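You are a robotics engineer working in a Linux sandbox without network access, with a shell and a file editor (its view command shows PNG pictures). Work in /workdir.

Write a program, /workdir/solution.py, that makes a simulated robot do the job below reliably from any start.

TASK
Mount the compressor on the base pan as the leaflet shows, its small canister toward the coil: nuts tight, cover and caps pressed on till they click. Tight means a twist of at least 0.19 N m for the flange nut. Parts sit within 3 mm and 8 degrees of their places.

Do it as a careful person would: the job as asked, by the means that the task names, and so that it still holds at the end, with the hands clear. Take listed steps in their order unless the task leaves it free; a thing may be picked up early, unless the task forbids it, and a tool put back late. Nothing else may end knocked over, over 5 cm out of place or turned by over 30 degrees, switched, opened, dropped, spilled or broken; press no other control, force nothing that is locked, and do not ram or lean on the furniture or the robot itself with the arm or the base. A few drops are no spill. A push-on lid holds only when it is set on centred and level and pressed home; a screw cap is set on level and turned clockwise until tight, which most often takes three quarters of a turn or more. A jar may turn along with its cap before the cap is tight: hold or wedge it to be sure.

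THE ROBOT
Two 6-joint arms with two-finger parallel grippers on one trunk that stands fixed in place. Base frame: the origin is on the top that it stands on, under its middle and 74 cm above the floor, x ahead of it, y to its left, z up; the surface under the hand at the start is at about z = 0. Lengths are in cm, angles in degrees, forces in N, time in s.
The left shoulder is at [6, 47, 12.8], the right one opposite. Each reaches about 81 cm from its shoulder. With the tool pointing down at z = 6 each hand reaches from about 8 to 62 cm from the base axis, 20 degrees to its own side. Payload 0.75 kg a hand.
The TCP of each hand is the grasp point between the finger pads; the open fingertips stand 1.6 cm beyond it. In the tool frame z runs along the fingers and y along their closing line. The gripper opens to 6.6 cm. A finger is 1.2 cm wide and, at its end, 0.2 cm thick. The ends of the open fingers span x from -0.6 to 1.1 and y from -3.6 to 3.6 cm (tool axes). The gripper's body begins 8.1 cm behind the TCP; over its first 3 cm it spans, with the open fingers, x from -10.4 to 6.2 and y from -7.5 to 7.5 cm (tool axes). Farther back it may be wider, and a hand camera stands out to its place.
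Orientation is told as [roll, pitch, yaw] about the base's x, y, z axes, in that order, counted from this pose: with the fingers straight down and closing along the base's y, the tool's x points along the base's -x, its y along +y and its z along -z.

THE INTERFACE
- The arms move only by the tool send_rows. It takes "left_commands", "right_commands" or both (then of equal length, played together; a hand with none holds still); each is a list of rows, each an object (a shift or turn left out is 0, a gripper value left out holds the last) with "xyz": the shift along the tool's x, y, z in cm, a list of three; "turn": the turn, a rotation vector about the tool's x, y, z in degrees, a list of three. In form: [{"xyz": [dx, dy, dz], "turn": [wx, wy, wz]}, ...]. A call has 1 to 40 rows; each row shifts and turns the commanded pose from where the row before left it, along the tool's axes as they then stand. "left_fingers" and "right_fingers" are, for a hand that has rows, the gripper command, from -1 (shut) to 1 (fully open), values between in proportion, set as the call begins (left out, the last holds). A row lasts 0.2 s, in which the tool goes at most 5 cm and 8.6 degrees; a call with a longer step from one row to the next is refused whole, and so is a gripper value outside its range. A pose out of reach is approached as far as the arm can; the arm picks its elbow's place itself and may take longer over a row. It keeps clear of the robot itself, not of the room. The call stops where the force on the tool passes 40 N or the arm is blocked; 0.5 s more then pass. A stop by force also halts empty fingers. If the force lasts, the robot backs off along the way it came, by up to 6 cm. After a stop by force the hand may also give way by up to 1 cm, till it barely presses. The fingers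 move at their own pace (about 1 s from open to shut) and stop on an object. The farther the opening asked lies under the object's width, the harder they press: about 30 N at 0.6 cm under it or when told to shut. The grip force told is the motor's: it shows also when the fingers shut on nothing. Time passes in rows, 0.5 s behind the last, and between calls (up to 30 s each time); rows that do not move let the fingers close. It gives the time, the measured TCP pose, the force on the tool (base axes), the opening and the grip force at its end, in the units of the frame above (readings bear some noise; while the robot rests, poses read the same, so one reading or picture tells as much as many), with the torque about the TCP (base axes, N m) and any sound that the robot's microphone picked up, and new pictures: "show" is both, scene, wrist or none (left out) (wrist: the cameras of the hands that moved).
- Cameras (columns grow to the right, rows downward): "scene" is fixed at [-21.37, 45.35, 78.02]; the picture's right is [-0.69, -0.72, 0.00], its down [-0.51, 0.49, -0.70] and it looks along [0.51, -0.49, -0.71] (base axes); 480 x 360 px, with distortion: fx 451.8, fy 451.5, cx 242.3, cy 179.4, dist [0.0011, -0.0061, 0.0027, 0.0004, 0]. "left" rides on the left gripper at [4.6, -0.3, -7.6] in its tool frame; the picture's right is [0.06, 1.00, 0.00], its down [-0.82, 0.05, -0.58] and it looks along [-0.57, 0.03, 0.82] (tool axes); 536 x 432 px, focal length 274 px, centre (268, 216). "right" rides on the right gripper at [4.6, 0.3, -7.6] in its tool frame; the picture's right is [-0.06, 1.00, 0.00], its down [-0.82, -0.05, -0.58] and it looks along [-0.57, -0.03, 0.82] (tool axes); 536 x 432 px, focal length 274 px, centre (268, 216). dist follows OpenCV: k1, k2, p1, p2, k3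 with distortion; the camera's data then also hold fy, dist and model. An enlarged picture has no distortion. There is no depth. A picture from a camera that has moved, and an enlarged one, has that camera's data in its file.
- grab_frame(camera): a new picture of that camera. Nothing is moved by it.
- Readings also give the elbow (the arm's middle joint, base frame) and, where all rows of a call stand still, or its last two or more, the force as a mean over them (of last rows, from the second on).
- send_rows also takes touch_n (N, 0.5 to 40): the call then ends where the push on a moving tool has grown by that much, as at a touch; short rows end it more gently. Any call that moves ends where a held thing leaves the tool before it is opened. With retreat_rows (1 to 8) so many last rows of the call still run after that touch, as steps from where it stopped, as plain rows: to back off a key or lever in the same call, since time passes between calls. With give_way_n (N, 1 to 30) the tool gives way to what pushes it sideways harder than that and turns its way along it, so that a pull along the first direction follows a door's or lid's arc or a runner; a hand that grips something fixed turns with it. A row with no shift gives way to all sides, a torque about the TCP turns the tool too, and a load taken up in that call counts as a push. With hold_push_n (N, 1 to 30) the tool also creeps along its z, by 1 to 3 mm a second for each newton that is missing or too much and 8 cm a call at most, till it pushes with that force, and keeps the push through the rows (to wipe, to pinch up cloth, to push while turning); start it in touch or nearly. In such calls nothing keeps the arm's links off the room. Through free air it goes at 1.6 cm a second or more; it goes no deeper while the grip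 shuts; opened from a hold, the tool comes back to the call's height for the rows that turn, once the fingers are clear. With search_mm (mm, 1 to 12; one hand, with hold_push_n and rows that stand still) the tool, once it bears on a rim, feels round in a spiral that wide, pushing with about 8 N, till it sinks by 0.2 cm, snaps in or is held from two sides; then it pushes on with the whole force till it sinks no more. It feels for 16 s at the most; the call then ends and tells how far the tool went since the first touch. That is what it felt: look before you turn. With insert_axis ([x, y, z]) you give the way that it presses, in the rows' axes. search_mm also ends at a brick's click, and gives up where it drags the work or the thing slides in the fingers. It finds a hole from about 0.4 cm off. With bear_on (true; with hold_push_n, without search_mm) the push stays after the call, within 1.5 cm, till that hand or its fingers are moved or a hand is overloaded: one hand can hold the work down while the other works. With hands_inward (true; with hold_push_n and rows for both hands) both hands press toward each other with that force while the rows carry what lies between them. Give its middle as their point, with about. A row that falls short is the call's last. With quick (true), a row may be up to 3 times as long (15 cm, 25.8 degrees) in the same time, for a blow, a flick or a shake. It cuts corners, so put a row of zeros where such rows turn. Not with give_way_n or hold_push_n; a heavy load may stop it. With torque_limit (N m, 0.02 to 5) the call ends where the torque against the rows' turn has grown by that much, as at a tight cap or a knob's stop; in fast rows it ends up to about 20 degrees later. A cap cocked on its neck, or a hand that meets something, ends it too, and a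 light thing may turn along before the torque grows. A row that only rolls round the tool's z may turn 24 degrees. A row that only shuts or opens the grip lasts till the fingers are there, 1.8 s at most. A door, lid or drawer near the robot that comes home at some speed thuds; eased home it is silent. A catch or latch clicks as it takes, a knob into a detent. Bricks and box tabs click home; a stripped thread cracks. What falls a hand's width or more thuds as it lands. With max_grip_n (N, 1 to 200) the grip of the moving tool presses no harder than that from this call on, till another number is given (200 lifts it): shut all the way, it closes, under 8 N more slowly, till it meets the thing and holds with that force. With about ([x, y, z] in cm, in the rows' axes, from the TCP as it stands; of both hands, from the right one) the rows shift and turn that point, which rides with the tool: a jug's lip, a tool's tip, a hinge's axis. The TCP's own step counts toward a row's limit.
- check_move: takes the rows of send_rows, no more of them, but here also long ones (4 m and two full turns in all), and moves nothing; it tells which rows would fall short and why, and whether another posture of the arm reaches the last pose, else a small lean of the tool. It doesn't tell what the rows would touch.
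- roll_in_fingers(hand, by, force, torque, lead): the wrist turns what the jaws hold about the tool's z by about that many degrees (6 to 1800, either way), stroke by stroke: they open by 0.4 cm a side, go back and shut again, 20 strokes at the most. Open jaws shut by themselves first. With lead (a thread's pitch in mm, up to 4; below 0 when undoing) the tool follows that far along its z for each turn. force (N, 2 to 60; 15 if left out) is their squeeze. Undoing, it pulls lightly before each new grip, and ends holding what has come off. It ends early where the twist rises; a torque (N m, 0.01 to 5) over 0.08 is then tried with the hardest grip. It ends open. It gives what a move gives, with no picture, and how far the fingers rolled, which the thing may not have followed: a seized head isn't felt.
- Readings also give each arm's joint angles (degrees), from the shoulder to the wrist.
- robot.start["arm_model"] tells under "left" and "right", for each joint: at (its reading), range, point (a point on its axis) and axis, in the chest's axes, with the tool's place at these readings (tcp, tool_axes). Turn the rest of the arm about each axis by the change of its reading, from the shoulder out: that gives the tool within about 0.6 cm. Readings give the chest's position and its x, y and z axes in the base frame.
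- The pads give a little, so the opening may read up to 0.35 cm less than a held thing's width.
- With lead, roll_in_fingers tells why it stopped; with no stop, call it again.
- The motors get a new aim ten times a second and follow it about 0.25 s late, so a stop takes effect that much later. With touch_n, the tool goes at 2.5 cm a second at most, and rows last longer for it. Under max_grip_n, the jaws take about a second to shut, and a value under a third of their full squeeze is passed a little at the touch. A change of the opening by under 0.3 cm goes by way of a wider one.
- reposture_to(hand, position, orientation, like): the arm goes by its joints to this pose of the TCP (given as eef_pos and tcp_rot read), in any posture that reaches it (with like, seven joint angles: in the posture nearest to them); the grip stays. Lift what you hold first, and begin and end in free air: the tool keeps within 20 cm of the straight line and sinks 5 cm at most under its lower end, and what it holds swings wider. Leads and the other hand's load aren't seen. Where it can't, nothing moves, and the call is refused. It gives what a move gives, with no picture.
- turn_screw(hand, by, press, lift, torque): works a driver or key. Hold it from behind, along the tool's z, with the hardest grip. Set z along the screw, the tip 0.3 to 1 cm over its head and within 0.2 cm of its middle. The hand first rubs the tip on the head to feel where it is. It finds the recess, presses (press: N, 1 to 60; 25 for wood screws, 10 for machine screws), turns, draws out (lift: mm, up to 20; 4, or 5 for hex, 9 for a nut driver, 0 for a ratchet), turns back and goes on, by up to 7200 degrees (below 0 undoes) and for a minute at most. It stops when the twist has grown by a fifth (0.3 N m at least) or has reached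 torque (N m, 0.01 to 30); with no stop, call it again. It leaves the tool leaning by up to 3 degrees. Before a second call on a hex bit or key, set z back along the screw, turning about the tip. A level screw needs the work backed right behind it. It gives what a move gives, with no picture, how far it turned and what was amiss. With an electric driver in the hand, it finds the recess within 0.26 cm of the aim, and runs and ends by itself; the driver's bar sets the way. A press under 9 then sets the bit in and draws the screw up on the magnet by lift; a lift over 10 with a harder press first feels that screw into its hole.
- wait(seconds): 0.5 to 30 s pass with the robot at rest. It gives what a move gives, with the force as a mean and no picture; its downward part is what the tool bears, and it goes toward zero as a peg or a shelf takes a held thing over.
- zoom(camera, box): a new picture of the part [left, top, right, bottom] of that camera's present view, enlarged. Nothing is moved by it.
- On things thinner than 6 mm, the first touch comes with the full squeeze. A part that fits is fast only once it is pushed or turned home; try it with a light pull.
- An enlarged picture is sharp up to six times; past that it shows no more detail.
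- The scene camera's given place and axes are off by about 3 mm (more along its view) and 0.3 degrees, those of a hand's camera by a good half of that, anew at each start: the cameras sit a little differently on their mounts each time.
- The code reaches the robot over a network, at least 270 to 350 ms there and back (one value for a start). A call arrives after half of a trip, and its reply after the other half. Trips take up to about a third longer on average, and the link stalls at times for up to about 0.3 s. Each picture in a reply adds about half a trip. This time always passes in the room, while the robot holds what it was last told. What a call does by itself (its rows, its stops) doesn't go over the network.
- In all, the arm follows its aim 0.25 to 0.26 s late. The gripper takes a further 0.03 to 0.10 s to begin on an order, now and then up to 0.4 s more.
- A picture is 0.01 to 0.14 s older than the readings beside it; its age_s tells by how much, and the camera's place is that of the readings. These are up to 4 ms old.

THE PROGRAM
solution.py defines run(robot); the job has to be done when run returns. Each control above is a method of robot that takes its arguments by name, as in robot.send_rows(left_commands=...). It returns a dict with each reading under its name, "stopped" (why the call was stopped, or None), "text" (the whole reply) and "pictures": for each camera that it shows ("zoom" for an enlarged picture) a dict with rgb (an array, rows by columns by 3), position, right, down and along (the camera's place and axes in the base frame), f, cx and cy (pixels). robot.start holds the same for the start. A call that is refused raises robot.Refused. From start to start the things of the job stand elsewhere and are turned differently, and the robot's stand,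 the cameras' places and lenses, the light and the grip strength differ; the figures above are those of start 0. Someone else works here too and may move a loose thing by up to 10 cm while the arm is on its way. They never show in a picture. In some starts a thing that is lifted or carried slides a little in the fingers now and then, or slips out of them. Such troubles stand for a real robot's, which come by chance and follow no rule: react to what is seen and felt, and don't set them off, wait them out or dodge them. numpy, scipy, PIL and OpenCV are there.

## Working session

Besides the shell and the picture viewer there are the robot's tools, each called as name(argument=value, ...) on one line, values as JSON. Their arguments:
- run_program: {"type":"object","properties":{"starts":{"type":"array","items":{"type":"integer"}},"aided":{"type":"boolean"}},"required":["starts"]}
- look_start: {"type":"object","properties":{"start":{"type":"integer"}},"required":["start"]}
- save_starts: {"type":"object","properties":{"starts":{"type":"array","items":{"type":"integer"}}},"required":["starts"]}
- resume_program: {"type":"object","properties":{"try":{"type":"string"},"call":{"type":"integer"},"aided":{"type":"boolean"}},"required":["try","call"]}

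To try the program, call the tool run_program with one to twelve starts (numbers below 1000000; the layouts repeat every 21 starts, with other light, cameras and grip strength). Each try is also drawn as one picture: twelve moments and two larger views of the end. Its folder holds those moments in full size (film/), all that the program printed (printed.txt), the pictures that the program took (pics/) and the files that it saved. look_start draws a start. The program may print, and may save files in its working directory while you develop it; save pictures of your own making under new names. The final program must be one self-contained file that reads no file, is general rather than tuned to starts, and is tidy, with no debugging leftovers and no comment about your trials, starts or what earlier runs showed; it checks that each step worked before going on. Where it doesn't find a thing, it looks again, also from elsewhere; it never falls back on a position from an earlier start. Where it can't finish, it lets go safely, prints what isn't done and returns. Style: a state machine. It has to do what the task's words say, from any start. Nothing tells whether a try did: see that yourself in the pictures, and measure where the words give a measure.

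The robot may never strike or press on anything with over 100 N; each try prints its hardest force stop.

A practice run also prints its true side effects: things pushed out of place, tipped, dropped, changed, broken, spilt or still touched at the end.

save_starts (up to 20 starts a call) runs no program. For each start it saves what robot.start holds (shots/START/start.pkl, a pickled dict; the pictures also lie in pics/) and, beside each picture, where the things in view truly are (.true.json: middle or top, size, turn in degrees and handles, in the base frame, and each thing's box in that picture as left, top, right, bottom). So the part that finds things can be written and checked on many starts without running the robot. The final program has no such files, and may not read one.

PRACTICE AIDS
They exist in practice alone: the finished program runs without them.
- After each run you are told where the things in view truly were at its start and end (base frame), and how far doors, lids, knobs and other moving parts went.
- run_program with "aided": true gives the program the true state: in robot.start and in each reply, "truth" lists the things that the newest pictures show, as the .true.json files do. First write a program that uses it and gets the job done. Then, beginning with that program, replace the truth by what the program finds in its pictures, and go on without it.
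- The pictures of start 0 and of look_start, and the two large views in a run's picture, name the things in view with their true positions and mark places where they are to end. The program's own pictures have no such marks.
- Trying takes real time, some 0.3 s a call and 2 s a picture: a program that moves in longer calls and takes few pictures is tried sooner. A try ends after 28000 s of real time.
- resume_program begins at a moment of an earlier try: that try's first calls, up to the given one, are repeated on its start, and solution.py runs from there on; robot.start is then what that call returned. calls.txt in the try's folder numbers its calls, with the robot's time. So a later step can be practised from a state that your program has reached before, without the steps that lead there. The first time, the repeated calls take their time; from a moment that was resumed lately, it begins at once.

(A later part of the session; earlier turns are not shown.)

```bash
cd /workdir && cat src/e_estimate.py src/f_scene.py
```

```text
# ---------------------------------------------------------------- calibration

@dataclass(eq=False)
class Mark:
    """A thing for as long as it stays in one place. Its spread tells how far it may be from where it was expected."""
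    pose: np.ndarray
    spread: tuple
    latest: Fit = None

    def __post_init__(self):
        self.expected = self.pose

    @property
    def seen(self):
        """The pose as the latest picture gives it, which is the most exact one near that picture's posture."""
        return self.pose if self.latest is None else self.latest.stance.camera @ self.latest.pose


class Calibration:
    """Finds the arms' errors and the marks' poses together, from all the fits so far."""

    def __init__(self, arms):
        self.arms, self.sightings, self.slots, self.size = arms, [], {}, 0
        for arm in arms:
            self.enter(arm, len(ERROR_SPREAD))
        self.solve()

    def enter(self, unknown, count):
        self.slots[unknown] = np.arange(self.size, self.size + count)
        self.size += count

    @staticmethod
    def wobble(pose):
        """The covariance of what the arms' errors leave unexplained of a pose in a camera's frame."""
        return np.diag(np.repeat([0.035 + 0.0015 * np.linalg.norm(pose[:3, 3]), 0.15], 3) ** 2)

    @staticmethod
    def slopes(stance, mark):
        return twice(stance.camera).T @ np.c_[-stance.arm.slopes(stance.joints, stance.load, mark.pose[:3, 3]), np.eye(6)]

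    def predict(self, view, mark):
        """A mark's pose in a view's camera, and its covariance."""
        if mark in self.slots:
            index = np.r_[self.slots[view.arm], self.slots[mark]]
            known = self.covariance[np.ix_(index, index)]
        else:
            index = self.slots[view.arm]
            known = block_diag(self.covariance[np.ix_(index, index)], np.diag(np.square(mark.spread)))
        pose, slopes = inverse(view.camera) @ mark.pose, self.slopes(view, mark)
        return pose, slopes @ known @ slopes.T + self.wobble(pose)

    def add(self, mark, fit):
        if mark not in self.slots:
            self.enter(mark, 6)
        covariance = np.linalg.inv(fit.normal + np.diag(np.repeat([0.1, 1e-3], 3)))
        weight = np.linalg.inv(covariance + self.wobble(fit.pose))
        self.sightings.append((mark, fit, covariance @ fit.right, weight))
        mark.latest = fit
        self.solve()

    def solve(self):
        marks = [unknown for unknown in self.slots if unknown not in self.arms]
        for doubt in (0, 0.1, 0.1):
            firmness = np.concatenate([ERROR_SPREAD] * len(self.arms) + [mark.spread for mark in marks]) ** -2.0
            strain = [-arm.errors for arm in self.arms] + [gap(mark.pose, mark.expected) for mark in marks]
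            normal, right = np.diag(firmness), firmness * np.concatenate(strain)
            for mark, fit, offset, weight in self.sightings:
                miss = gap(inverse(fit.stance.camera) @ mark.pose, fit.pose) + offset
                slopes, index = self.slopes(fit.stance, mark), np.r_[self.slots[fit.stance.arm], self.slots[mark]]
                weight = weight / (1 + doubt * miss @ weight @ miss)
                normal[np.ix_(index, index)] += slopes.T @ weight @ slopes
                right[index] += slopes.T @ weight @ miss
            self.covariance = np.linalg.inv(normal)
            step = self.covariance @ right
            for arm in self.arms:
                arm.errors = arm.errors + step[self.slots[arm]]
            for mark in marks:
                mark.pose = nudge(mark.pose, step[self.slots[mark]])


# ---------------------------------------------------------------- what is where

STANDING = (1.0, 1.0, 0.02, 0.2, 0.2)
IN_FINGERS = (0.25, 0.05, 0.25, 1.5, 3.0, 2.0)
GOOD_FIT = 0.5


@dataclass(eq=False)
class Part:
    """A thing on the table. While a hand holds it, its grip is its pose in that tool's frame."""
    kind: Kind
    mark: Mark
    grip: np.ndarray = None
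    seat: Seat = None

    @property
    def pose(self):
        return self.mark.seen

    @property
    def middle(self):
        return apply(self.pose, (0, 0, self.kind.height / 2))

    def solids(self):
        pose = self.pose
        return [solid.at(pose) for solid in self.kind.shape.solids]


def on_mat(places):
    return (np.abs(places[..., 0] - 27) < 38) & (np.abs(places[..., 1]) < 64)


TABLE = np.stack(np.meshgrid(np.arange(-10, 65), np.arange(-63, 64), 0.0, indexing="ij"), axis=-1)[:, :, 0]
SPOTS = TABLE.reshape(-1, 3)


def robot_solids():
    """The camera's pole and the feet of both arms."""
    pieces = [cylinder(5.6, 0, 5), cylinder(4.4, 5, 10), cylinder(1.9, 10, 90)]
    for x, y, _ in SHOULDERS.values():
        pieces += [cylinder(10.5, 0, 1.2, x, y), cylinder(7, 0, 17, x, y), box(x - 21, x, y - 7, y + 7, 0, 9)]
    return [Solid(piece) for piece in pieces]


def colours_of(view):
    """A mask for each colour, with the white balance taken from the green mat."""
    rows, columns = np.mgrid[0:view.rgb.shape[0]:4, 0:view.rgb.shape[1]:4]
    some = view.smooth[::4, ::4]
    mat = on_mat(view.on_level(np.stack([columns, rows], axis=-1), 0)) & (view.clear[::4, ::4] > 0)
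    mat &= (some[..., 1] > 1.12 * some[..., 0]) & (some[..., 1] > 0.9 * some[..., 2]) & (some[..., 1] > 60)
    balance = np.median(some[mat], axis=0) if mat.sum() > 100 else (118, 160, 139)
    red, green, blue = np.moveaxis(view.smooth / balance * (0.74, 1, 0.87), -1, 0)
    grey = (red > 0.84 * green) & (red < 1.2 * green) & (blue > 0.74 * green)
    return {"mat": (red < 0.84 * green) & (blue > 0.72 * green) & (blue < 1.05 * green) & (green > 0.38),
            "dark": (grey & (green < 0.64)) | (np.maximum(red, blue) < 0.27),
            "pale": grey & (green > 0.8),
            "red": (red > 1.4 * green) & (blue > 0.72 * green),
            "brass": (red > green) & (blue < 0.68 * green),
            "blue": (blue > 1.2 * green) & (blue > 1.5 * red) & (blue > 0.3)}


def patches(view, colours, kind):
    """The places of the patches that have a kind's colour and size, each with a merit."""
    labels, _ = ndimage.label(ndimage.binary_closing(colours[kind.colour]) & (view.clear > 0))
    found = []
    for number, window in enumerate(ndimage.find_objects(labels), 1):
        window = tuple(slice(max(0, side.start - 7), side.stop + 7) for side in window)
        patch = labels[window] == number
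        place = view.on_level(np.argwhere(patch).mean(axis=0)[::-1] + (window[1].start, window[0].start), 0.7 * kind.height)
        ray = apply(inverse(view.camera), place)
        size = patch.sum() * ray[2] ** 3 / np.linalg.norm(ray) / view.f ** 2 / (kind.width * kind.height)
        if patch.sum() < 8 or not 0.4 < size < 2.6 or not on_mat(place):
            continue
        distance = ndimage.distance_transform_edt(~patch)
        ground = colours["mat"] if kind.colour == "pale" else colours["mat"] | colours["pale"]
        alone = (ground[window] & (view.clear[window] > 0))[(distance > 4) & (distance < 7)].mean()
        if alone > (0.6 if kind.colour in ("pale", "dark") else 0.3):
            found.append((alone ** 3 * min(size, 1) * min(1, 40 / np.linalg.norm(ray)) ** 2, place * (1, 1, 0)))
    return found


def share_of(views, colour, points):
    """For each row of points, the share of its clear sights in which it has a colour."""
    hits = sights = 0
    for view, colours in views:
        placed = apply(inverse(view.camera), points)
        pixels = view.project(placed)
        clear = (view.at(view.clear, pixels) > 0) & (placed[..., 2] > 3)
        hits, sights = hits + (clear & view.at(colours[colour], pixels)).mean(axis=-1), sights + clear.mean(axis=-1)
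    return hits / (sights + 0.3)


def find_column(views, colour, heights, radius):
    """Where something of a colour stands that fills a column, if anywhere."""
    shares = share_of(views, colour, SPOTS[:, None] + np.concatenate([circle(radius, z, count=5) for z in heights]))
    near = np.linalg.norm(SPOTS - SPOTS[shares.argmax()], axis=1) < 4
    return SPOTS[near & (shares > 0.9 * shares.max())].mean(axis=0) if shares.max() > 0.4 else None


def find_oblong(views, depth, width, yaws):
    """The pose of a pale oblong that has the mat before it and at its ends, if there is one."""
    paleness = share_of(views, "pale", TABLE[:, :, None]) - share_of(views, "mat", TABLE[:, :, None])
    offsets = np.moveaxis(np.mgrid[-27:28, -27:28, 0:1], 0, -1)[:, :, 0]
    found = [(0.35, None)]
    for yaw in yaws:
        x, y, _ = np.moveaxis(apply(turn(z=-yaw), offsets), -1, 0)
        level, abreast = np.abs(x) < depth / 2, np.abs(y) < width / 2
        zones = level & abreast, level & (np.abs(np.abs(y) - width / 2 - 2) < 2), abreast & (np.abs(x + depth / 2 + 1.5) < 1.5)
        kernel = sum(weight * zone / zone.sum() for weight, zone in zip((0.5, -0.25, -0.25), zones))
        scores = cv2.filter2D(paleness, -1, kernel, borderType=cv2.BORDER_CONSTANT)
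        found.append((scores.max(), upright(SPOTS[scores.argmax()], yaw)))
    return max(found, key=lambda match: match[0])[1]


def mask(views, solids, margin):
    for (view, _), solid in itertools.product(views, solids):
        view.hide(apply(inverse(view.camera), swollen(solid.corners, margin)))


class Scene:
    """What is known of the things on the table, and the looking that keeps it true."""

    def __init__(self, robot, arms):
        self.robot, self.calibration = robot, Calibration(arms)
        self.fixtures, self.parts, self.mirages = robot_solids(), [], []
        self.bare = np.zeros((0, 3))

    def the(self, kind):
        return next((part for part in self.parts if part.kind is kind), None)

    def loose(self, kind):
        return [part for part in self.parts if part.kind is kind and part.seat is None]

    def where(self, seat):
        return self.the(seat.host).pose @ seat.pose if seat.host else seat.pose

    def solids(self, *without):
        standing = [part for part in self.parts if part.grip is None and part not in without]
        return self.fixtures + [solid for part in standing for solid in part.solids()]

    def floor_at(self, place):
        """The height of the mat, the pan's floor or the rack at a place."""
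        floors = [part.solids()[0] for part in self.parts if part.kind in (PAN, RACK)]
        return max([0.0] + [2 * floor.middle[2] for floor in floors if floor.distance(np.r_[place[:2], floor.middle[2]]) < 0])

    def enter(self, kind, pose):
        pose = shift(z=self.floor_at(pose[:3, 3])) @ pose
        self.parts.append(Part(kind, Mark(pose, STANDING + (8 if kind.period else 0.01,))))
        return self.parts[-1]

    def view(self, arm, about=None, margin=0.0):
        """A new picture; it is enlarged around points in the camera's frame, if there are any."""
        focal, centre, size = arm.lens
        if about is None:
            picture = self.robot.grab_frame(camera=arm.hand)["pictures"][arm.hand]
        else:
            pixels = centre + focal * about[:, :2] / np.maximum(about[:, 2:], 1)
            rim = margin * focal / np.maximum(about[:, 2:], 5)
            low, high = (pixels - rim).min(axis=0).clip(0, size), (pixels + rim).max(axis=0).clip(0, size)
            span = np.ceil(np.clip(((high - low) / size).max(), 1 / 6, 1) * size)
            corner = np.clip((low + high - span) // 2, 0, size - span)
            picture = self.robot.zoom(camera=arm.hand, box=[int(v) for v in (*corner, *corner + span)])["pictures"]["zoom"]
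        view = View(picture, arm)
        for corners in finger_corners(arm.width):
            view.hide(apply(inverse(arm.mount), swollen(corners, 0.05)))
        return view

    def find_fingers(self, arm):
        """Finds the camera's true place on the hand from where the fingertips show."""
        covariance = np.diag([0.15, 0.15, 0.3, 0.2, 0.2, 0.2]) ** 2
        fit = View(arm.reply["pictures"][arm.hand], arm).fit(fingers_shape(arm.width), [inverse(arm.told_mount)], covariance)
        if fit.quality > 0.7:
            arm.mount = inverse(fit.pose)
        return fit.quality > 0.7

    def find_held(self, arm, slide=1.0):
        """Measures how the fingers hold a part, if they do."""
        guess, axes = inverse(arm.mount) @ arm.held.grip, twice(arm.mount).T
        view = self.view(arm, apply(guess, arm.held.kind.shape.points), 0.7)
        fit = view.fit(arm.held.kind.shape, [guess], axes @ np.diag(IN_FINGERS) ** 2 @ axes.T * slide ** 2)
        if fit.quality < GOOD_FIT or fit.shown < 0.25:
            return False
        arm.held.grip = arm.mount @ fit.pose
        return True

    def find(self, view, part, shape=None, least=GOOD_FIT):
        """Fits a part to a picture near where it should be, and learns from that."""
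        mark, into_camera = part.mark, inverse(view.camera)
        guess, covariance = self.calibration.predict(view, mark)
        unturned = mark.latest is None and part.kind.period and mark.spread[5] >= 8
        guesses = [guess @ turn(z=yaw) for yaw in np.arange(0, part.kind.period, 15)] if unturned else [guess]
        view.blockers = [solid.at(into_camera) for solid in self.solids(part)]
        view.blockers += [solid.at(inverse(view.arm.mount) @ view.arm.held.grip) for solid in view.arm.held_solids()]
        fit = view.fit(shape or part.kind.shape, guesses, covariance, 4 if mark.latest else 8)
        if fit.quality < least or fit.shown < 0.25:
            return False
        if unturned:
            mark.pose = mark.expected = view.camera @ fit.guess
        self.calibration.add(mark, fit)
        return True

    def look(self, arm, part, shape=None, least=GOOD_FIT):
        points = apply(inverse(arm.tool @ arm.mount) @ part.pose, (shape or part.kind.shape).points)
        return self.find(self.view(arm, points, 0.8 if part.mark.latest else 2.5), part, shape, least)

    def find_pan(self, view):
        """Finds the pan by its blue coil."""
        labels, count = ndimage.label(ndimage.binary_closing(colours_of(view)["blue"] & (view.clear > 0), iterations=2))
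        if count:
            coil = view.on_level(np.argwhere(labels == np.bincount(labels.ravel())[1:].argmax() + 1)[:, ::-1], 4.5)
            for yaw in sorted(range(-180, 180, 10), key=abs):
                pan = Part(PAN, Mark(upright(coil.mean(axis=0) * (1, 1, 0), yaw) @ shift(-8), (2.5, 2.5, 0.01, 0.05, 0.05, 2)))
                if self.find(view, pan):
                    self.parts.append(pan)
                    break

    def confirm(self, views, kind, pose):
        """Enters a large thing, if it fits the pictures that show it best."""
        part = self.enter(kind, pose)
        points = apply(pose, kind.shape.solids[0].corners)
        for view, _ in sorted(views, key=lambda pair: -share_of([pair], kind.colour, (points + points.mean(axis=0)) / 2))[:3]:
            self.find(view, part, least=0.45)
        mask(views, part.solids(), 0.7) if kind is COMPRESSOR else None

    def find_fixtures(self, views):
        """Notes the leaflet, the nut driver and the rack, to keep clear of them, and where the mat is bare."""
        found = []
        leaflet = find_oblong(views, 3, 42, range(-44, 45, 2))
        if leaflet is not None:
            found.append(Solid(np.r_[rectangle(-2, 18, -22, 22, 0), rectangle(15.5, 18, -22, 22, 27)]).at(leaflet))
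        driver = find_column(views, "brass", (12, 13.5, 15, 16.5), 0.7)
        if driver is not None:
            found += [Solid(cylinder(3.4, 0, 1, *driver[:2])), Solid(cylinder(2.0, 0, 18.3, *driver[:2]))]
        self.fixtures += found
        self.bare = SPOTS[share_of(views, "mat", SPOTS[:, None]) > 0.5]
        mask(views, found, 0.3)
        rack = find_oblong(views, 3.6, 15, range(-90, 90, 10))
        if rack is not None:
            self.confirm(views, RACK, rack)

    def is_taken(self, kind, place):
        """Whether a patch at a place is accounted for."""
        if any(kind is other and apart(place, mirage) < 2 for other, mirage in self.mirages):
            return True
        alike = ("dark", "pale") if kind.colour in ("dark", "pale") else (kind.colour,)
        return any(apart(place, part.middle) < (7.5 if part.kind is COMPRESSOR else part.kind.width / 2 + 1.2)
                   for part in self.parts if part.kind.colour in alike and part.kind.hold)

    def find_parts(self, views):
        """Enters the job's parts, as far as they are missing and the pictures show them."""
        if not self.the(COMPRESSOR):
            place = find_column(views, "dark", (1.5, 3, 4.5, 6), 1.9)
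            if place is not None:
                self.confirm(views, COMPRESSOR, frame(place))
        for kind in (COVER, GROMMET, NUT, PROTECTOR, BLUE_CAP, RED_CAP):
            found = [patch for view, colours in views for patch in patches(view, colours, kind)]
            while sum(part.kind is kind for part in self.parts) < sum(seat.kind is kind for seat in SEATS):
                found = [patch for patch in found if not self.is_taken(kind, patch[1])]
                if not found:
                    break
                groups = [[patch for patch in found if apart(patch[1], place) < 1.8] for _, place in found]
                merits, places = zip(*max(groups, key=lambda group: sum(merit for merit, _ in group)))
                self.enter(kind, frame(np.average(places, axis=0, weights=merits)))

    def sort_out(self, views):
        """Pairs each picture with its colours and masks the large things that are known in it."""
        views = [(view, colours_of(view)) for view in views]
        mask(views, self.solids(*[part for part in self.parts if part.kind.height < 3]), 0.3)
        return views
```

```bash
cd /workdir && cat src/g_plan.py src/h_job.py
```

```text
# ---------------------------------------------------------------- planning

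LEANS = (-30, -20, -10, 0, 10, 20, 29, 36)
STROKE = 40
HOVER = 6.0
HAND_PIECES = (box(-1.9, 1.9, -7.5, 7.5, -9.4, -8.1), box(-3.4, 2.8, -7.5, 7.5, -12, -9.4), box(4.2, 6.4, -1.5, 1.5, -12, -6.7),
               box(-10.7, -3.4, -2.6, 2.6, -13.2, -9.3), cylinder(4.5, -22, -12))
HAND_SKIN = np.concatenate([skin(piece, 1.5) for piece in HAND_PIECES])
FINGER_SKIN = np.concatenate([skin(piece, spacing) for piece, spacing in zip(finger_corners(0.02), (0.55, 0.55, 1.2, 1.2))])


def grip_of(kind, yaw, lean):
    """A part's pose in the frame of a tool that is turned about it and leans about the closing line."""
    tool = turn(z=yaw) @ turn(y=180 + lean) @ frame(-PINCH)
    return inverse(shift(z=kind.hold - apply(tool, finger_corners(0)[0])[:, 2].min()) @ tool)


def opening_for(kind):
    return min(6.6, kind.width + 1.4)


def grip_yaws(kind):
    if kind is COMPRESSOR:
        return [half + yaw for half in (0, 180) for yaw in (0, -15, 15, -30, 30)]
    return np.arange(0, 360, kind.period or 20)


def seat_yaws(seat):
    """The turns with which a part may go onto a seat."""
    return np.arange(0, 360, seat.kind.period if seat.kind.period > 90 else 5 if seat.kind is NUT else 15)


def outlook(arm, x, y, yaw, lean):
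    """The joint angles for a high pose on an arm's own side, from which its camera looks along a yaw."""
    side = np.sign(arm.shoulder[1])
    place = np.array([x, y * side, 30])
    outward = turn(z=bearing(place - arm.shoulder))
    tool = frame(place) @ outward @ turn(y=-lean) @ inverse(outward) @ turn(z=yaw * side) @ turn(y=180)
    return np.clip(arm.joints_for(tool), *JOINT_RANGE)


def home_of(arm):
    return outlook(arm, 28, 46, 0, 0)


@dataclass
class Plan:
    """Which arm takes a part, by which grip, and to which seat."""
    cost: float = np.inf
    part: Part = None
    arm: Arm = None
    grip: np.ndarray = None
    seat: Seat = None


def cheapest(plans):
    return min(plans, key=lambda plan: plan.cost, default=Plan())


class Room:
    """The free room among some solids, for a hand that is open to a width and may hold a part."""

    def __init__(self, solids, width, held=None):
        self.solids = solids
        self.middles, self.radii = np.array([s.middle for s in solids]), np.array([s.radius for s in solids])
        self.points = np.r_[HAND_SKIN, FINGER_SKIN + np.sign(FINGER_SKIN) * (0, width / 2, 0)]
        for solid in held.kind.shape.solids if held else ():
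            self.points = np.r_[self.points, apply(held.grip, skin(solid.corners, 1.0))]
        self.needs = np.r_[0.05 + 0.04 * np.linalg.norm(self.points - PINCH, axis=1), np.full(16, 4.0)]

    def gaps(self, arm, joints):
        """The arm's distances from the table and from each solid near it, less what it needs for its errors."""
        frames = arm.true_frames(joints, arm.load)
        shoulder, elbow, wrist = (pose[:3, 3] for pose in frames[1:4])
        points = np.r_[apply(frames[-1], self.points), np.linspace((shoulder + 2 * elbow) / 3, elbow, 4), np.linspace(elbow, wrist, 12)]
        near = (points ** 2).sum(axis=1) - 2 * self.middles @ points.T < ((self.radii + 4) ** 2 - (self.middles ** 2).sum(axis=1))[:, None]
        gaps = [(solid.distance(points[some]) - self.needs[some]).min() for solid, some in zip(self.solids, near) if some.any()]
        return np.array(gaps + [(points[:, 2] - self.needs).min() + 0.2])

    def cost(self, arm, tools):
        """How awkward the worst of some tool poses is, by the joints' limits and by what stands near."""
        postures = np.array([arm.joints_for(tool) for tool in tools])
        spare = np.minimum(postures - JOINT_RANGE[0], JOINT_RANGE[1] - postures).min(axis=0)
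        if spare.min() < 0 or np.ptp(postures, axis=0).max() > 150:
            return np.inf
        worst = 0
        for joints in postures:
            gaps = self.gaps(arm, joints)
            if gaps.min() < 0:
                return np.inf
            worst = max(worst, 2 * np.exp(-gaps / 0.35).sum())
        return worst + np.sum((1, 1, 3, 1, 1, 1) * np.maximum(0, 1 - spare / (10, 10, 25, 10, 10, 10)) ** 2)

    def is_free(self, arm, path, margin):
        """Whether a path keeps a margin, or else at its ends at least the room that it has there."""
        places = np.array([joint_frames(joints)[-1][:3, 3] for joints in path])
        ends = [self.gaps(arm, path[end]).min() - 0.25 + 0.1 * np.linalg.norm(places - places[end], axis=1) for end in (0, -1)]
        return all(self.gaps(arm, joints).min() > min(margin, *need) for joints, *need in zip(path, *ends))

    def route(self, arm, goal, lowest):
        """Joint angles that lead up, across at the lowest free level and down to a goal."""
        def ladder(joints, level):
            tool = arm.true_frames(joints, arm.load)[-1]
            rise = max(0, level - tool[2, 3])
            lifts = np.linspace(0, rise, 1 + int(np.ceil(rise / 1.5)))[1:]
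            return [joints] + [np.clip(arm.joints_for(shift(z=lift) @ tool), *JOINT_RANGE) for lift in lifts]

        def across(start, end):
            return list(np.linspace(start, end, 2 + int(np.abs((end - start) / (2, 2, 3, 5, 5, 7)).max())))

        for margin, detour, level in itertools.product((1.5, 0.6), (False, True), np.arange(lowest, 33, 2.5)):
            up, down = ladder(arm.joints, level), ladder(goal, level)[::-1]
            stops = [up[-1], *[home_of(arm)] * detour, down[0]]
            path = up + [joints for leg in zip(stops, stops[1:]) for joints in across(*leg)] + down
            if self.is_free(arm, path, margin):
                return path[1:]
        return None


class Planner:
    """Chooses how to move one part."""

    def __init__(self, scene, arms, part):
        self.scene, self.arms, self.part, self.kind = scene, arms, part, part.kind
        self.room = Room(scene.solids(part), opening_for(part.kind))
        self.known = {}

    def placing(self, arm, grip, seat):
        """The cost of the best turn with which a gripped part can go onto a seat, and that turn."""
        moves = [np.eye(4), shift(z=seat.mouth + 1.5)]
        if seat.kind is NUT and seat.host:
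            moves += [turn(z=side * STROKE / 2) for side in (-1, 1)]
        pose, tool = self.scene.where(seat), inverse(grip)
        return min((self.room.cost(arm, [pose @ turn(z=yaw) @ move @ tool for move in moves]), yaw) for yaw in seat_yaws(seat))

    def direct(self, pose, seat):
        """The best plan to bring the part from a pose to a seat in one grip."""
        plans = []
        for arm, lean, yaw in itertools.product(self.arms, LEANS, grip_yaws(self.kind)):
            key = arm, seat, lean, yaw if self.kind is COMPRESSOR else 0
            if self.known.get(key) == np.inf or apart(arm.shoulder, pose[:3, 3]) > 72:
                continue
            grip = grip_of(self.kind, yaw, lean)
            tool = pose @ inverse(grip)
            cost = self.room.cost(arm, [tool, shift(z=3) @ tool]) + (lean - 5) ** 2 / 800
            if cost < np.inf:
                    self.known[key] = self.placing(arm, grip_of(self.kind, key[3], lean), seat)[0]
                cost += self.known[key] + np.abs(arm.joints_for(tool) - arm.joints).sum() / 1500
                plans.append(Plan(cost, self.part, arm, grip, seat))
        return cheapest(plans)

    def free_spots(self):
        """Some bare spots that both arms reach, the best first."""
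        spots = self.scene.bare
        reach = np.max([np.linalg.norm((spots - arm.shoulder)[:, :2], axis=1) for arm in self.arms], axis=0)
        room = np.min([solid.distance(spots + height * UP) for solid in self.room.solids for height in (0.2, 3)], axis=0)
        room -= np.linalg.norm(self.kind.shape.points[:, :2], axis=1).max()
        costs = np.where(room > 0.7, np.maximum(reach, 50) / 4 + 4 * np.exp(-room / 1.5), np.inf)
        found = []
        while len(found) < 3 and costs.min() < np.inf:
            found.append(spots[costs.argmin()])
            costs[np.linalg.norm(spots - found[-1], axis=1) < 5] = np.inf
        return found

    def plan(self, seat):
        """The best plan for a seat; it leads to a spot between the arms if that makes the way much easier."""
        best = self.direct(self.part.pose, seat)
        yaws = range(0, int(self.kind.period), 30) if self.kind.period > 90 else (0,)
        for spot, yaw in itertools.product(self.free_spots(), yaws) if best.cost > 3 else ():
            onward = self.direct(upright(spot, yaw), seat)
            if onward.cost + 1.5 < best.cost:
                relay = self.direct(self.part.pose, Seat(self.kind, None, upright(spot, yaw)))
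                relay.cost += onward.cost + 1.5
                best = cheapest([best, relay])
        return best

    def viewpoint(self, arm, seat, tool):
        """A pose beside a tool pose from which the camera sees the seat past the held part."""
        landmark, host = seat.landmark, self.scene.the(seat.host).pose
        screens = [solid.at(self.part.grip) for solid in self.kind.shape.solids] + [Solid(c) for c in finger_corners(arm.width)]
        options = []
        for way in np.r_[circle(1.5, count=8), circle(2.5, count=8), circle(3.5, count=8)]:
            pose = frame(way) @ tool
            points = apply(inverse(pose) @ host, landmark.points)
            rays = apply(inverse(arm.mount), points)
            seen = (np.abs(rays[:, :2] / rays[:, 2:]) < (0.9, 0.72)).all(axis=1)
            seen &= ~np.any([screen.hides(points, arm.mount[:3, 3], 0.35) for screen in screens], axis=0)
            options.append((self.room.cost(arm, [pose]) - 6 * seen.mean() + 0.3 * np.linalg.norm(way), pose))
        return min(options, key=lambda option: option[0])[1]


# ---------------------------------------------------------------- the job

OUTLOOKS = ((30, 42, 10, 0), (33, 40, 170, 15), (22, 20, -70, 5), (16, 10, -15, 15), (38, 14, -150, 25))
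HIGH, LOW = 16.0, 5.5
ORIGIN = np.zeros(3)


class Setback(Exception):
    """A step did not work out."""


class Job:
    """The state machine. Each state is a method that returns the next one."""

    def __init__(self, robot):
        self.arms = [Arm(robot, hand) for hand in HANDS]
        self.scene = Scene(robot, self.arms)
        self.arm, self.part, self.goal, self.plan, self.yaw = self.arms[0], None, None, None, 0.0

    def run(self):
        state = self.survey
        while state:
            state = self.step(state)

    def step(self, state):
        try:
            return state()
        except Setback as setback:
            print(f"{state.__name__}: {setback}")
            return None

    # ------------------------------------------------------------ moves that several states share

    def travel(self, arm, goal, lowest=0.0):
        path = Room(self.scene.solids(), arm.width, arm.held).route(arm, goal, lowest)
        if path is None:
            raise Setback("there is no free way")
        if not arm.follow(path):
            raise Setback("the arm was stopped on its way")

    def travel_to(self, tool, lowest=0.0):
        near = apart(tool[:3, 3], self.arm.tool[:3, 3]) < 5
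        self.travel(self.arm, np.clip(self.arm.joints_for(tool), *JOINT_RANGE), 0.0 if near else lowest)

    def use(self, arm):
        if arm is not self.arm:
            self.travel(self.arm, home_of(self.arm), HIGH)
        self.arm = arm

    def lower(self, point, place, step=0.3):
        """Brings a point of the tool down to a place step by step; gives how far above it the point stops."""
        arm, heights = self.arm, []
        arm.lead = arm.slack
        while True:
            way = place - apply(arm.tool, point)
            heights.append(-way[2])
            stalled = len(heights) > 3 and heights[-4] - heights[-1] < 0.25 * step
            if heights[-1] < 0.06 or stalled or not arm.glide(np.clip(way, (-0.15, -0.15, -step), 0.15), pace=0.2):
                return heights[-1]

    def rise(self, height):
        tool = self.arm.tool
        self.arm.follow([np.clip(self.arm.joints_for(shift(z=lift) @ tool), *JOINT_RANGE) for lift in np.arange(0.25, height + 0.1, 0.25)])

    @property
    def planner(self):
        return Planner(self.scene, self.arms, self.part)

    @property
    def target(self):
        return self.scene.where(self.plan.seat) @ turn(z=self.yaw)

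    # ------------------------------------------------------------ states

    def survey(self):
        scene, views = self.scene, []
        for arm in self.arms:
            arm.follow([arm.joints - (0, 8, 0, 0, 0, 0), home_of(arm)])
            arm.open(6.6, show="wrist")
            arm.read_mount()
            scene.find_fingers(arm)
        for arm in self.arms:
            for place in OUTLOOKS:
                arm.follow([outlook(arm, *place)])
                views.append(scene.view(arm))
            arm.follow([home_of(arm)])
        for view in sorted(views, key=lambda view: -np.sum(colours_of(view)["blue"] & (view.clear > 0)))[:6]:
            scene.find(view, scene.the(PAN)) if scene.the(PAN) else scene.find_pan(view)
        views = scene.sort_out(views)
        scene.find_fixtures(views)
        scene.find_parts(views)
        return self.choose

    def choose(self):
        taken = [part.seat for part in self.scene.parts]
        seats = [seat for seat in SEATS if seat not in taken]
        if not seats:
            return self.finish
        self.goal = seats[0]
        self.plan = cheapest([Planner(self.scene, self.arms, part).plan(self.goal) for part in self.scene.loose(self.goal.kind)])
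        if self.plan.part is None:
            raise Setback("no plan")
        self.part = self.plan.part
        return self.approach

    def approach(self):
        self.use(self.plan.arm)
        arm, part = self.arm, self.part
        arm.open(6.6)
        hover = shift(z=HOVER) @ part.pose @ inverse(self.plan.grip)
        self.travel_to(hover, HIGH)
        if not self.scene.look(arm, part):
            raise Setback("part not seen")
        self.plan = self.planner.plan(self.goal)
        change = gap(hover, shift(z=HOVER) @ part.pose @ inverse(self.plan.grip))
        return self.grasp if self.plan.arm is arm and np.linalg.norm(change / np.repeat([2, 12], 3)) < 1 else self.approach

    def grasp(self):
        arm, part, grip = self.arm, self.part, self.plan.grip
        above = min(part.kind.height - part.kind.hold, 2.6) + 0.7
        arm.open(opening_for(part.kind))
        self.travel_to(shift(z=above + 0.5) @ part.pose @ inverse(grip))
        if not self.scene.look(arm, part):
            raise Setback("part not seen")
        pinch = apply(part.pose @ inverse(grip), PINCH)
        arm.settle(PINCH, pinch + above * UP, 0.12)
        if self.lower(PINCH, pinch, 0.6) > 0.25 or arm.settle(PINCH, pinch) > 0.25:
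            raise Setback("the fingers did not get round the part")
        arm.open(0)
        part.grip, arm.held = inverse(arm.tool) @ part.pose, part
        part.grip[1, 3] = 0
        if not -0.45 < arm.width - part.kind.width < 0.3 or not self.scene.find_held(arm):
            raise Setback("the fingers missed the part")
        return self.carry

    def carry(self):
        arm, part, seat = self.arm, self.part, self.plan.seat
        arm.load = part.kind.load
        self.rise(2.5)
        if not self.scene.find_held(arm):
            raise Setback("the part slipped")
        self.yaw = self.planner.placing(arm, part.grip, seat)[1]
        tool = shift(z=seat.mouth + 1.5) @ self.target @ inverse(part.grip)
        self.travel_to(self.planner.viewpoint(arm, seat, tool) if seat.host else tool, LOW + part.kind.hold)
        return self.align

    def align(self):
        arm, part, seat = self.arm, self.part, self.plan.seat
        for _ in range(4):
            if not self.scene.find_held(arm):
                raise Setback("the part slipped")
            if seat.host and not self.scene.look(arm, self.scene.the(seat.host), seat.landmark):
                raise Setback("seat not seen")
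            pose = arm.tool @ part.grip
            miss = gap(pose, self.target)[3:]
            if np.linalg.norm(miss / (1.5, 1.5, 0.5 if part.kind is COMPRESSOR else 1.5)) < 1:
                break
            arm.follow(arm.line(arm.tool, frame(pose[:3, 3], self.target) @ inverse(part.grip)))
        arm.settle(part.grip[:3, 3], self.target[:3, 3] + (seat.mouth + 1.0) * UP, 0.1)
        arm.settle(part.grip[:3, 3], self.target[:3, 3] + (seat.mouth + 0.4) * UP, 0.04)
        return self.insert

    def insert(self):
        arm, part = self.arm, self.part
        short = self.lower(part.grip[:3, 3], self.target[:3, 3])
        print("short", round(short, 2))
        if part.kind is NUT and self.plan.seat.host:
            return self.tighten
        return self.release

    def tighten(self):
        return None

    def release(self):
        arm, part, seat = self.arm, self.part, self.plan.seat
        arm.relax()
        self.scene.find_held(arm)
        pose = arm.tool @ part.grip
        arm.open(opening_for(part.kind))
        part.mark, part.grip, arm.held, arm.load = Mark(pose, (0.2, 0.2, 0.2, 1.5, 1.5, 1.5)), None, None, 0.0
        self.rise(3)
        return self.check

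    def check(self):
        part, seat = self.part, self.plan.seat
        if not self.scene.look(self.arm, part):
            raise Setback("part not seen")
        print("off", gap(self.target, part.pose).round(2))
        part.seat = seat if seat.host else None
        return self.choose

    def finish(self):
        self.travel(self.arm, home_of(self.arm), HIGH)


def run(robot):
    Job(robot).run()
```

```bash
cd /workdir && cat tools/z_dev.py tools/build.py tools/ed.py tools/fits.py; ls runs exp tmp
```

```text
# ================================================================ development wrapper
import pickle, os, time as _time, base64, zlib, builtins, traceback, io
np.set_printoptions(suppress=True, precision=2, linewidth=200)
class DevRobot:
    def __init__(s, robot):
        s.r, s.start, s.Refused, s.n, s.t, s.truth = robot, robot.start, robot.Refused, 0, 0, []
    def __getattr__(s, name):
        def call(**k):
            s.n += 1
            r = getattr(s.r, name)(**k)
            s.t = r.get("time_s", s.t)
            if r.get("truth") and r.get("pictures"): s.truth = r["truth"]
            if name == "send_rows":
                h = "left" if "left_commands" in k else "right"
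                extra = [l for l in r["text"].split("\n") if not l.startswith(("left", "right", "time_s", "chest"))]
                CALLS.write(f"{s.n} t{s.t} {h[0]} rows{len(k[h+'_commands'])} {np.sum([c['xyz']+c['turn'] for c in k[h+'_commands']],0)} { {a:b for a,b in k.items() if 'commands' not in a} } pos{r[h+'_eef_pos']} F{r[h+'_force']} T{r[h+'_torque']} w{r[h+'_gripper_width']} g{r[h+'_grip_force']} {r['stopped']} {extra}\n"); CALLS.flush()
                if r["stopped"] or any(w in r["text"].lower() for w in ("sound", "short", "reach", "heard", "click", "thud")): log("   !!", r["stopped"], extra)
            return r
        return call
def log(*a):
    LOG.write(f"[{DEV.n} {DEV.t:.0f}s] " + " ".join(str(x) for x in a) + "\n"); LOG.flush()
def print(*a):
    log("PRINT", *a); builtins.print(*a)
_fit = View.fit
def _dev_fit(self, shape, guesses, covariance, keep=4):
    fit = _fit(self, shape, guesses, covariance, keep)
    world = self.camera @ fit.pose
    name = next((k.name for k in globals().values() if isinstance(k, Kind) and k.shape is shape), "landmark")
    kind = next((k for k in globals().values() if isinstance(k, Kind) and k.shape is shape), None)
    extra = ""
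    if kind and DEV.truth:
        mid = apply(world, (0, 0, kind.height / 2)); c = [t for t in DEV.truth if kind.name.split()[-1] in t["name"]]
        if c:
            t = min(c, key=lambda t: apart(t["centre"], mid)); extra = f"truth{t['centre']} yaw{t['yaw']} tilt{t['tilt']} err{mid - t['centre']}"
    log(f"   fit {name} q{fit.quality:.2f} shown{fit.shown:.2f} at{world[:3,3]} yaw{yaw_of(world):.1f} tilt{tilt_of(world):.1f} moved{twice(self.camera) @ gap(fit.guess, fit.pose)}", extra)
    im = np.ascontiguousarray(self.rgb.clip(0, 255).astype(np.uint8)); im[self.clear == 0] = im[self.clear == 0] // 2 + np.array([0, 0, 60], np.uint8)
    for u in self.trace(shape, fit.pose)[1]:
        x, y = np.floor(u).astype(int)
        if 0 <= x < im.shape[1] and 0 <= y < im.shape[0]: im[y:y+2, x:x+2] = (255, 0, 255)
    cv2.putText(im, f"{DEV.n} {name} q{fit.quality:.2f} s{fit.shown:.2f}", (3, 18), 0, .6, (255, 255, 0), 1, cv2.LINE_AA)
    cv2.imwrite(f"fit_{DEV.n:04d}.jpg", im[..., ::-1], [cv2.IMWRITE_JPEG_QUALITY, 88])
    return fit
View.fit = _dev_fit
_settle = Arm.settle
def _dev_settle(self, point, place, *a, **k):
    n = DEV.n; r = _settle(self, point, place, *a, **k); log("   settle", DEV.n - n, "miss", place - apply(self.tool, point), "q", self.joints.round(0)); return r
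Arm.settle = _dev_settle
_glide = Arm.glide
def _dev_glide(self, way, *a, **k):
    before = self.tool; r = _glide(self, way, *a, **k); CALLS.write(f"      glide {way} went {gap(before, self.tool)} lead {self.lead}\n"); return r
Arm.glide = _dev_glide
def _named():
    d = {n: v for n, v in globals().items() if isinstance(v, (Kind, type)) and (not isinstance(v, type) or v.__module__ == Job.__module__)}
    d.update({f"seat{i}": s for i, s in enumerate(SEATS)}); d["robot"] = DEV; return d
class _P(pickle.Pickler):
    def persistent_id(s, o): return s.names.get(id(o))
class _U(pickle.Unpickler):
    def persistent_load(s, n): return _named()[n]
_step = Job.step
def _dev_step(self, state):
    name = state.__name__; kind = self.goal.kind.name if self.goal else ""
    plan = self.plan
    log("STATE", name, kind, self.arm.hand, f"w{self.arm.width}", f"cost{plan.cost:.1f} lean{np.degrees(np.arcsin(plan.grip[0,2])):.0f} to {'seat%d' % SEATS.index(plan.seat) if plan.seat.host else plan.seat.pose[:3,3]}" if name in ("approach", "grasp") and plan.part else "", f"cpu{_time.process_time() - T0:.0f}")
    with open(f"ck_{DEV.n:04d}_{name}.pkl", "wb") as f:
        p = _P(f); p.names = {id(v): n for n, v in _named().items()}; p.dump((self, name, DEV.n))
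    if STOP(self, name): return None
    return _step(self, state)
Job.step = _dev_step
def STOP(job, name): return False
RESUME = None
def run(robot):
    global DEV, LOG, CALLS, T0
    DEV, LOG, CALLS, T0 = DevRobot(robot), open("log.txt", "w"), open("moves.txt", "w"), _time.process_time()
    try:
        if RESUME:
            job, name, DEV.n = _U(io.BytesIO(zlib.decompress(base64.b64decode(RESUME)))).load()
            keep, Arm.read_mount = Arm.read_mount, lambda s: None
            fresh = Job(DEV); Arm.read_mount = keep
            for old, new in [(job, fresh), (job.scene, fresh.scene), *zip(job.arms, fresh.arms)]:
                for k, v in vars(new).items(): vars(old).setdefault(k, v)
            state = getattr(job, name)
            while state: state = job.step(state)
        else:
            Job(DEV).run()
    except Exception:
        log(traceback.format_exc()); raise
"""build.py [final] [checkpoint.pkl] [extra.py ...]"""
import sys,glob,base64,zlib
src=''.join(open(f).read().rstrip()+'\n\n\n' for f in sorted(glob.glob('/workdir/src/[a-y]_*.py'))).rstrip()+'\n'
if 'final' not in sys.argv:
    src+=open('/workdir/tools/z_dev.py').read()
    for a in sys.argv[1:]:
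        src+=f"\nRESUME = {base64.b64encode(zlib.compress(open(a,'rb').read()))!r}\n" if a.endswith('.pkl') else '\n'+open(a).read()
compile(src,'solution.py','exec'); open('/workdir/solution.py','w').write(src); print(len(src),'chars',src.count('\n'),'lines')
def sub(f,a,b,n=1):
    import glob
    f=glob.glob(f'/workdir/src/{f}_*.py')[0] if len(f)==1 else f
    s=open(f).read(); assert a in s,(f,a); open(f,'w').write(s.replace(a,b) if n==0 else s.replace(a,b,n))
def cut(f,a,b,new):
    """replace from the start of a up to (not including) b"""
    import glob
    f=glob.glob(f'/workdir/src/{f}_*.py')[0] if len(f)==1 else f
    s=open(f).read(); i=s.index(a); j=s.index(b,i+1) if b else len(s); open(f,'w').write(s[:i]+new+s[j:])
"""fits.py rundir [from [to]] | n n n : montage"""
import sys,glob,cv2,numpy as np
d=glob.glob(f'/workdir/runs/{sys.argv[1]}*')[0]; fs=sorted(glob.glob(d+'/fit_*.jpg')); num=lambda f:int(f[-8:-4])
sel=[]
for a in sys.argv[2:]:
    lo,hi=(a.split('-')+[a])[:2]; sel+=[f for f in fs if int(lo)<=num(f)<=int(hi)]
cols=4 if len(sel)>6 else 3; k=1400/cols/536 if len(sel)>2 else 1
ims=[cv2.resize(cv2.imread(f),(int(536*k),int(432*k)),interpolation=cv2.INTER_AREA) for f in sel[:20]]; cols=min(cols,len(ims))
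while len(ims)%cols: ims.append(ims[0]*0)
cv2.imwrite('/workdir/tmp/m.png',np.vstack([np.hstack(ims[i:i+cols]) for i in range(0,len(ims),cols)]))
exp:
e1.py
e2.py
e3.py
e4.py
e5.py
e6.py
e7.py
e8.py
e9.py
lib0.py

runs:
002_start0
003_start0
004_start0
004_start8
005_start5
006_start8
007_start8
008_start0
008_start1
008_start13
009_start0
009_start1
010_start0
011_start0
012_start0
012_start1
013_start14
013_start17
013_start3
013_start5
013_start6
013_start9
014_start8
015_start0
015_start4
015_start8
016_start0
016_start4
016_start8
017_start4
017_start8
018_start8

tmp:
cal1.pkl
cal1.py
cal2.pkl
cal2.py
cal3.py
cal4.py
cal5.py
id1.py
id2.py
id3.py
id4.py
id5.py
lay.py
m.png
m2.png
p1.txt
p2.txt
seq.pkl
surv.py
t.py
t2.py
t3.py
t4.py
tnut.py
tpan.py
tparts.py
tplan.py
```

View /workdir/start0/pics/000_scene.png

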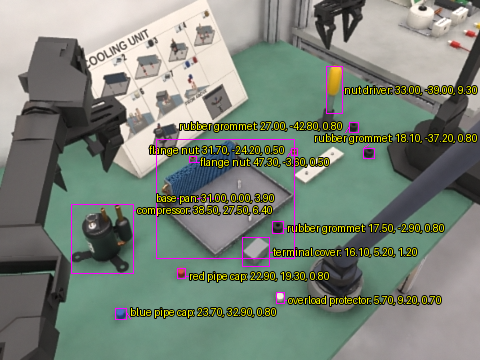

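```bash
cd /workdir && cat runs/018_start8/log.txt | cut -c1-220 | tail -42; ls pics; cat exp/e7.py; cat tmp/id5.py; ls runs/010_start0 runs/011_start0
```

```text
[0 0s] STATE survey  left w6.6  cpu0
[2 4s]    fit landmark q1.00 shown1.00 at[27.81 45.95 30.51] yaw179.7 tilt179.9 moved[-0.14 -0.04  0.51  0.05 -0.03 -0.11] 
[4 7s]    fit landmark q1.00 shown1.00 at[ 27.97 -45.97  29.82] yaw179.9 tilt179.4 moved[-0.07  0.03 -0.13  0.08  0.04 -0.22] 
[26 55s]    fit base pan q0.73 shown1.00 at[30.96 -0.65  0.51] yaw-1.4 tilt1.2 moved[-0.65  0.28  0.51 -0.32 -1.19 -1.38] truth[31.0, 0.0, 3.9] yaw-90.0 tilt0 err[-0.12 -0.62  0.51]
[26 55s]    fit base pan q0.65 shown1.00 at[31.64 -0.35 -0.  ] yaw4.8 tilt3.4 moved[ 1.15 -0.21 -0.   -2.2  -2.55  5.02] truth[31.0, 0.0, 3.9] yaw-90.0 tilt0 err[ 0.46 -0.21 -0.01]
[26 55s]    fit base pan q0.66 shown1.00 at[30.84  0.08 -0.05] yaw0.7 tilt0.2 moved[ 0.11 -0.06 -0.05  0.15 -0.11  0.05] truth[31.0, 0.0, 3.9] yaw-90.0 tilt0 err[-0.17  0.07 -0.05]
[26 55s]    fit base pan q0.71 shown0.99 at[31.07  0.25 -0.13] yaw0.3 tilt0.2 moved[ 0.31  0.24 -0.13 -0.2  -0.08 -0.06] truth[31.0, 0.0, 3.9] yaw-90.0 tilt0 err[ 0.07  0.27 -0.13]
[26 55s]    fit base pan q0.60 shown0.89 at[31.49  0.02 -0.07] yaw0.9 tilt0.3 moved[ 0.43 -0.26 -0.07  0.08 -0.34 -0.05] truth[31.0, 0.0, 3.9] yaw-90.0 tilt0 err[ 0.47  0.01 -0.07]
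[26 55s]    fit base pan q0.74 shown0.06 at[31.11 -0.09  0.15] yaw0.7 tilt0.1 moved[ 0.15 -0.19  0.15 -0.11  0.09 -0.01] truth[31.0, 0.0, 3.9] yaw-90.0 tilt0 err[ 0.12 -0.08  0.15]
[26 55s]    fit nut rack q1.00 shown1.00 at[ 24.36 -24.6    0.17] yaw0.6 tilt0.2 moved[  0.36   0.4    0.17  -0.2    0.02 -14.38] 
[26 55s]    fit nut rack q1.00 shown1.00 at[ 24.27 -24.69  -0.01] yaw0.6 tilt0.1 moved[-0.03 -0.04 -0.01  0.07 -0.   -0.07] 
[26 55s]    fit nut rack q1.00 shown1.00 at[ 24.31 -24.75   0.1 ] yaw0.7 tilt0.2 moved[ 0.02 -0.07  0.1   0.08  0.18  0.09] 
[26 55s]    fit compressor q0.50 shown0.43 at[28.96 24.19 -0.01] yaw-82.8 tilt0.1 moved[-0.29  1.19 -0.01  0.13  0.04  7.22] truth[29.0, 24.8, 6.4] yaw-174.0 tilt0 err[-0.04 -0.62 -0.01]
[26 55s]    fit compressor q0.70 shown0.73 at[28.94 23.98 -0.02] yaw-83.1 tilt0.1 moved[-0.13  0.04 -0.02  0.02  0.02 -0.2 ] truth[29.0, 24.8, 6.4] yaw-174.0 tilt0 err[-0.06 -0.82 -0.02]
[26 55s]    fit compressor q0.68 shown1.00 at[29.17 24.   -0.  ] yaw-83.2 tilt0.1 moved[ 0.16  0.03 -0.   -0.02  0.05 -0.09] truth[29.0, 24.8, 6.4] yaw-174.0 tilt0 err[ 0.17 -0.8  -0.  ]
[26 55s] STATE choose  left w6.6  cpu8
[26 55s] STATE approach grommet left w6.6 cost1.5 lean10 to seat0 cpu9
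[31 76s]    fit grommet q0.70 shown1.00 at[ 13.87 -29.09   0.22] yaw0.0 tilt0.2 moved[ 0.16 -0.31  0.22 -0.14  0.16  0.03] truth[13.5, -29.0, 0.8] yaw123.0 tilt0 err[ 0.37 -0.08  0.22]
[31 76s] STATE grasp grommet right w6.62 cost1.4 lean10 to seat0 cpu10
[34 80s]    fit grommet q0.74 shown1.00 at[ 13.9  -29.05  -0.01] yaw-0.0 tilt0.2 moved[ 0.06 -0.   -0.01  0.08  0.07 -0.03] truth[13.5, -29.0, 0.8] yaw123.0 tilt0 err[ 0.4  -0.05 -0.01]
[35 82s]    settle 1 miss [-0.05 -0.05 -0.04] q [ 66.  -9. 140.  -1.  60.   0.]
[38 87s]    settle 0 miss [ 0.03 -0.02  0.03] q [ 66.  -6. 142.  -1.  56.   1.]
[40 88s]    fit grommet q0.72 shown0.73 at[ 13.92 -29.11   0.1 ] yaw0.1 tilt0.8 moved[-0.05 -0.07  0.07  0.73 -0.25  0.02] truth[13.5, -29.0, 0.8] yaw123.0 tilt0 err[ 0.42 -0.12  0.1 ]
[40 88s] STATE carry grommet right w2.25  cpu11
[42 92s]    fit grommet q0.72 shown0.72 at[ 13.78 -29.09   2.53] yaw0.1 tilt0.9 moved[ 0.    0.   -0.    0.08 -0.05 -0.  ] truth[13.5, -29.0, 3.2] yaw123.0 tilt0 err[ 0.28 -0.1   0.13]
[43 99s] STATE align grommet right w2.25  cpu11
[44 99s]    fit grommet q0.69 shown0.72 at[30.02  3.4   4.69] yaw150.8 tilt0.4 moved[-0.01 -0.01 -0.   -0.05 -0.04  0.01] truth[29.5, 3.6, 5.3] yaw-87.0 tilt2 err[ 0.52 -0.2   0.19]
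[45 99s]    fit landmark q0.97 shown1.00 at[31.44 -0.17  0.18] yaw0.2 tilt0.3 moved[ 0.49 -0.02  0.18 -0.05  0.27 -0.24] 
[49 105s]    settle 4 miss [ 0.   -0.07 -0.11] q [  66.   45.   53.   -8.   75. -148.]
[57 114s]    settle 8 miss [-0.15 -0.1  -0.19] q [  66.   45.   54.   -8.   74. -148.]
[57 114s] STATE insert grommet right w2.25  cpu11
[62 120s] PRINT short 3.19
[62 120s] STATE release grommet right w2.25  cpu11
[64 121s]    fit grommet q0.70 shown0.73 at[31.84  5.3   3.53] yaw152.1 tilt1.7 moved[-0.   -0.    0.   -0.04  0.05  0.  ] truth[31.8, 5.3, 4.3] yaw-85.0 tilt3 err[ 0.03 -0.02  0.03]
[66 126s] STATE check grommet right w3.74  cpu12
[67 126s]    fit grommet q0.18 shown1.00 at[31.71  5.67  3.5 ] yaw152.2 tilt1.8 moved[-0.11  0.57 -0.01  0.26  0.    0.2 ] truth[31.3, 6.1, 1.8] yaw-166.0 tilt90 err[ 0.39 -0.45  2.5 ]
[67 126s] PRINT check: part not seen
import pickle
def run(robot):
    rng=np.random.default_rng(0); log=[]
    try:
        h='left'; a=Arm(robot,h); C=[frame(joint_frames(a.joints)[-1][:3,3])@turn(y=180)]
        def go(P,tag,**k):
            P=[C[0]]+P
            a.send([row_between(*p) for p in zip(P,P[1:])],**k); C[0]=P[-1]
            log.append(dict(tag=tag,cmd=joints_at(P[-1]),q=a.joints,force=a.reply[h+'_force'],text=a.reply['text'],t=a.reply['time_s']))
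        T=frame(np.array([29,5,16])-a.shoulder)@turn(y=180); q=joints_at(T); go([joint_frames(x)[-1] for x in np.linspace(joints_at(C[0]),q,13)[1:]],'go')
        for k in range(25): go([T],'zero')
        for k in range(25): go([shift(z=.01*(k%2))@T],'tiny')
        up=lambda zs,B=T:[shift(z=z)@B for z in zs]
        for k in range(20): go(up([1,2,2,1.5,1,.5,0]),'rep')
        for k in range(20): go(up([1,2,2]+list(np.linspace(1.8,0,15))),'slow')
        for k in range(25): go(up([1,2,2]+list(np.linspace(1.8,0,15)),shift(*rng.normal(0,.2,3))@T),'slowshift')
        for k in range(25): go(up([1,2,2,1.5,1,.5,0],shift(*rng.normal(0,.2,3))@T),'repshift')
        for k in range(25):
            q=joints_at(shift(*rng.normal(0,.2,3))@T)
            go([joint_frames(q+np.array([.5,.9,.5,.3,.4,.5])*(-1)**i*(1-i/11))[-1] for i in range(12)],'dither')
        go(up([1,2,2,1.5,1,.5,0]),'x')
        for k in range(40): go(up([-.05*k]),'creep')
    finally: pickle.dump(log,open('log.pkl','wb'))
exec(open('/workdir/tools/dev.py').read())
L=pickle.load(open('runs/012_start0/log.pkl','rb')); D=np.array([e['cmd']-e['q'] for e in L]); P=np.array([(joint_frames(e['q'])[-1]-joint_frames(e['cmd'])[-1])[:3,3]@joint_frames(e['q'])[0][:3,:3] for e in L])
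print([(t,len(list(g))) for t,g in itertools.groupby(e['tag'] for e in L)])
sheet([plot([D[:,j]],title=f'j{j}',h=115) for j in range(6)]+[plot([P[:,j]],title='rtz'[j],h=115) for j in range(3)],1)
runs/010_start0:
calls.txt
film
film.png
log.pkl
pics
printed.txt
solution.py

runs/011_start0:
calls.txt
film
film.png
log.pkl
pics
printed.txt
solution.py
```

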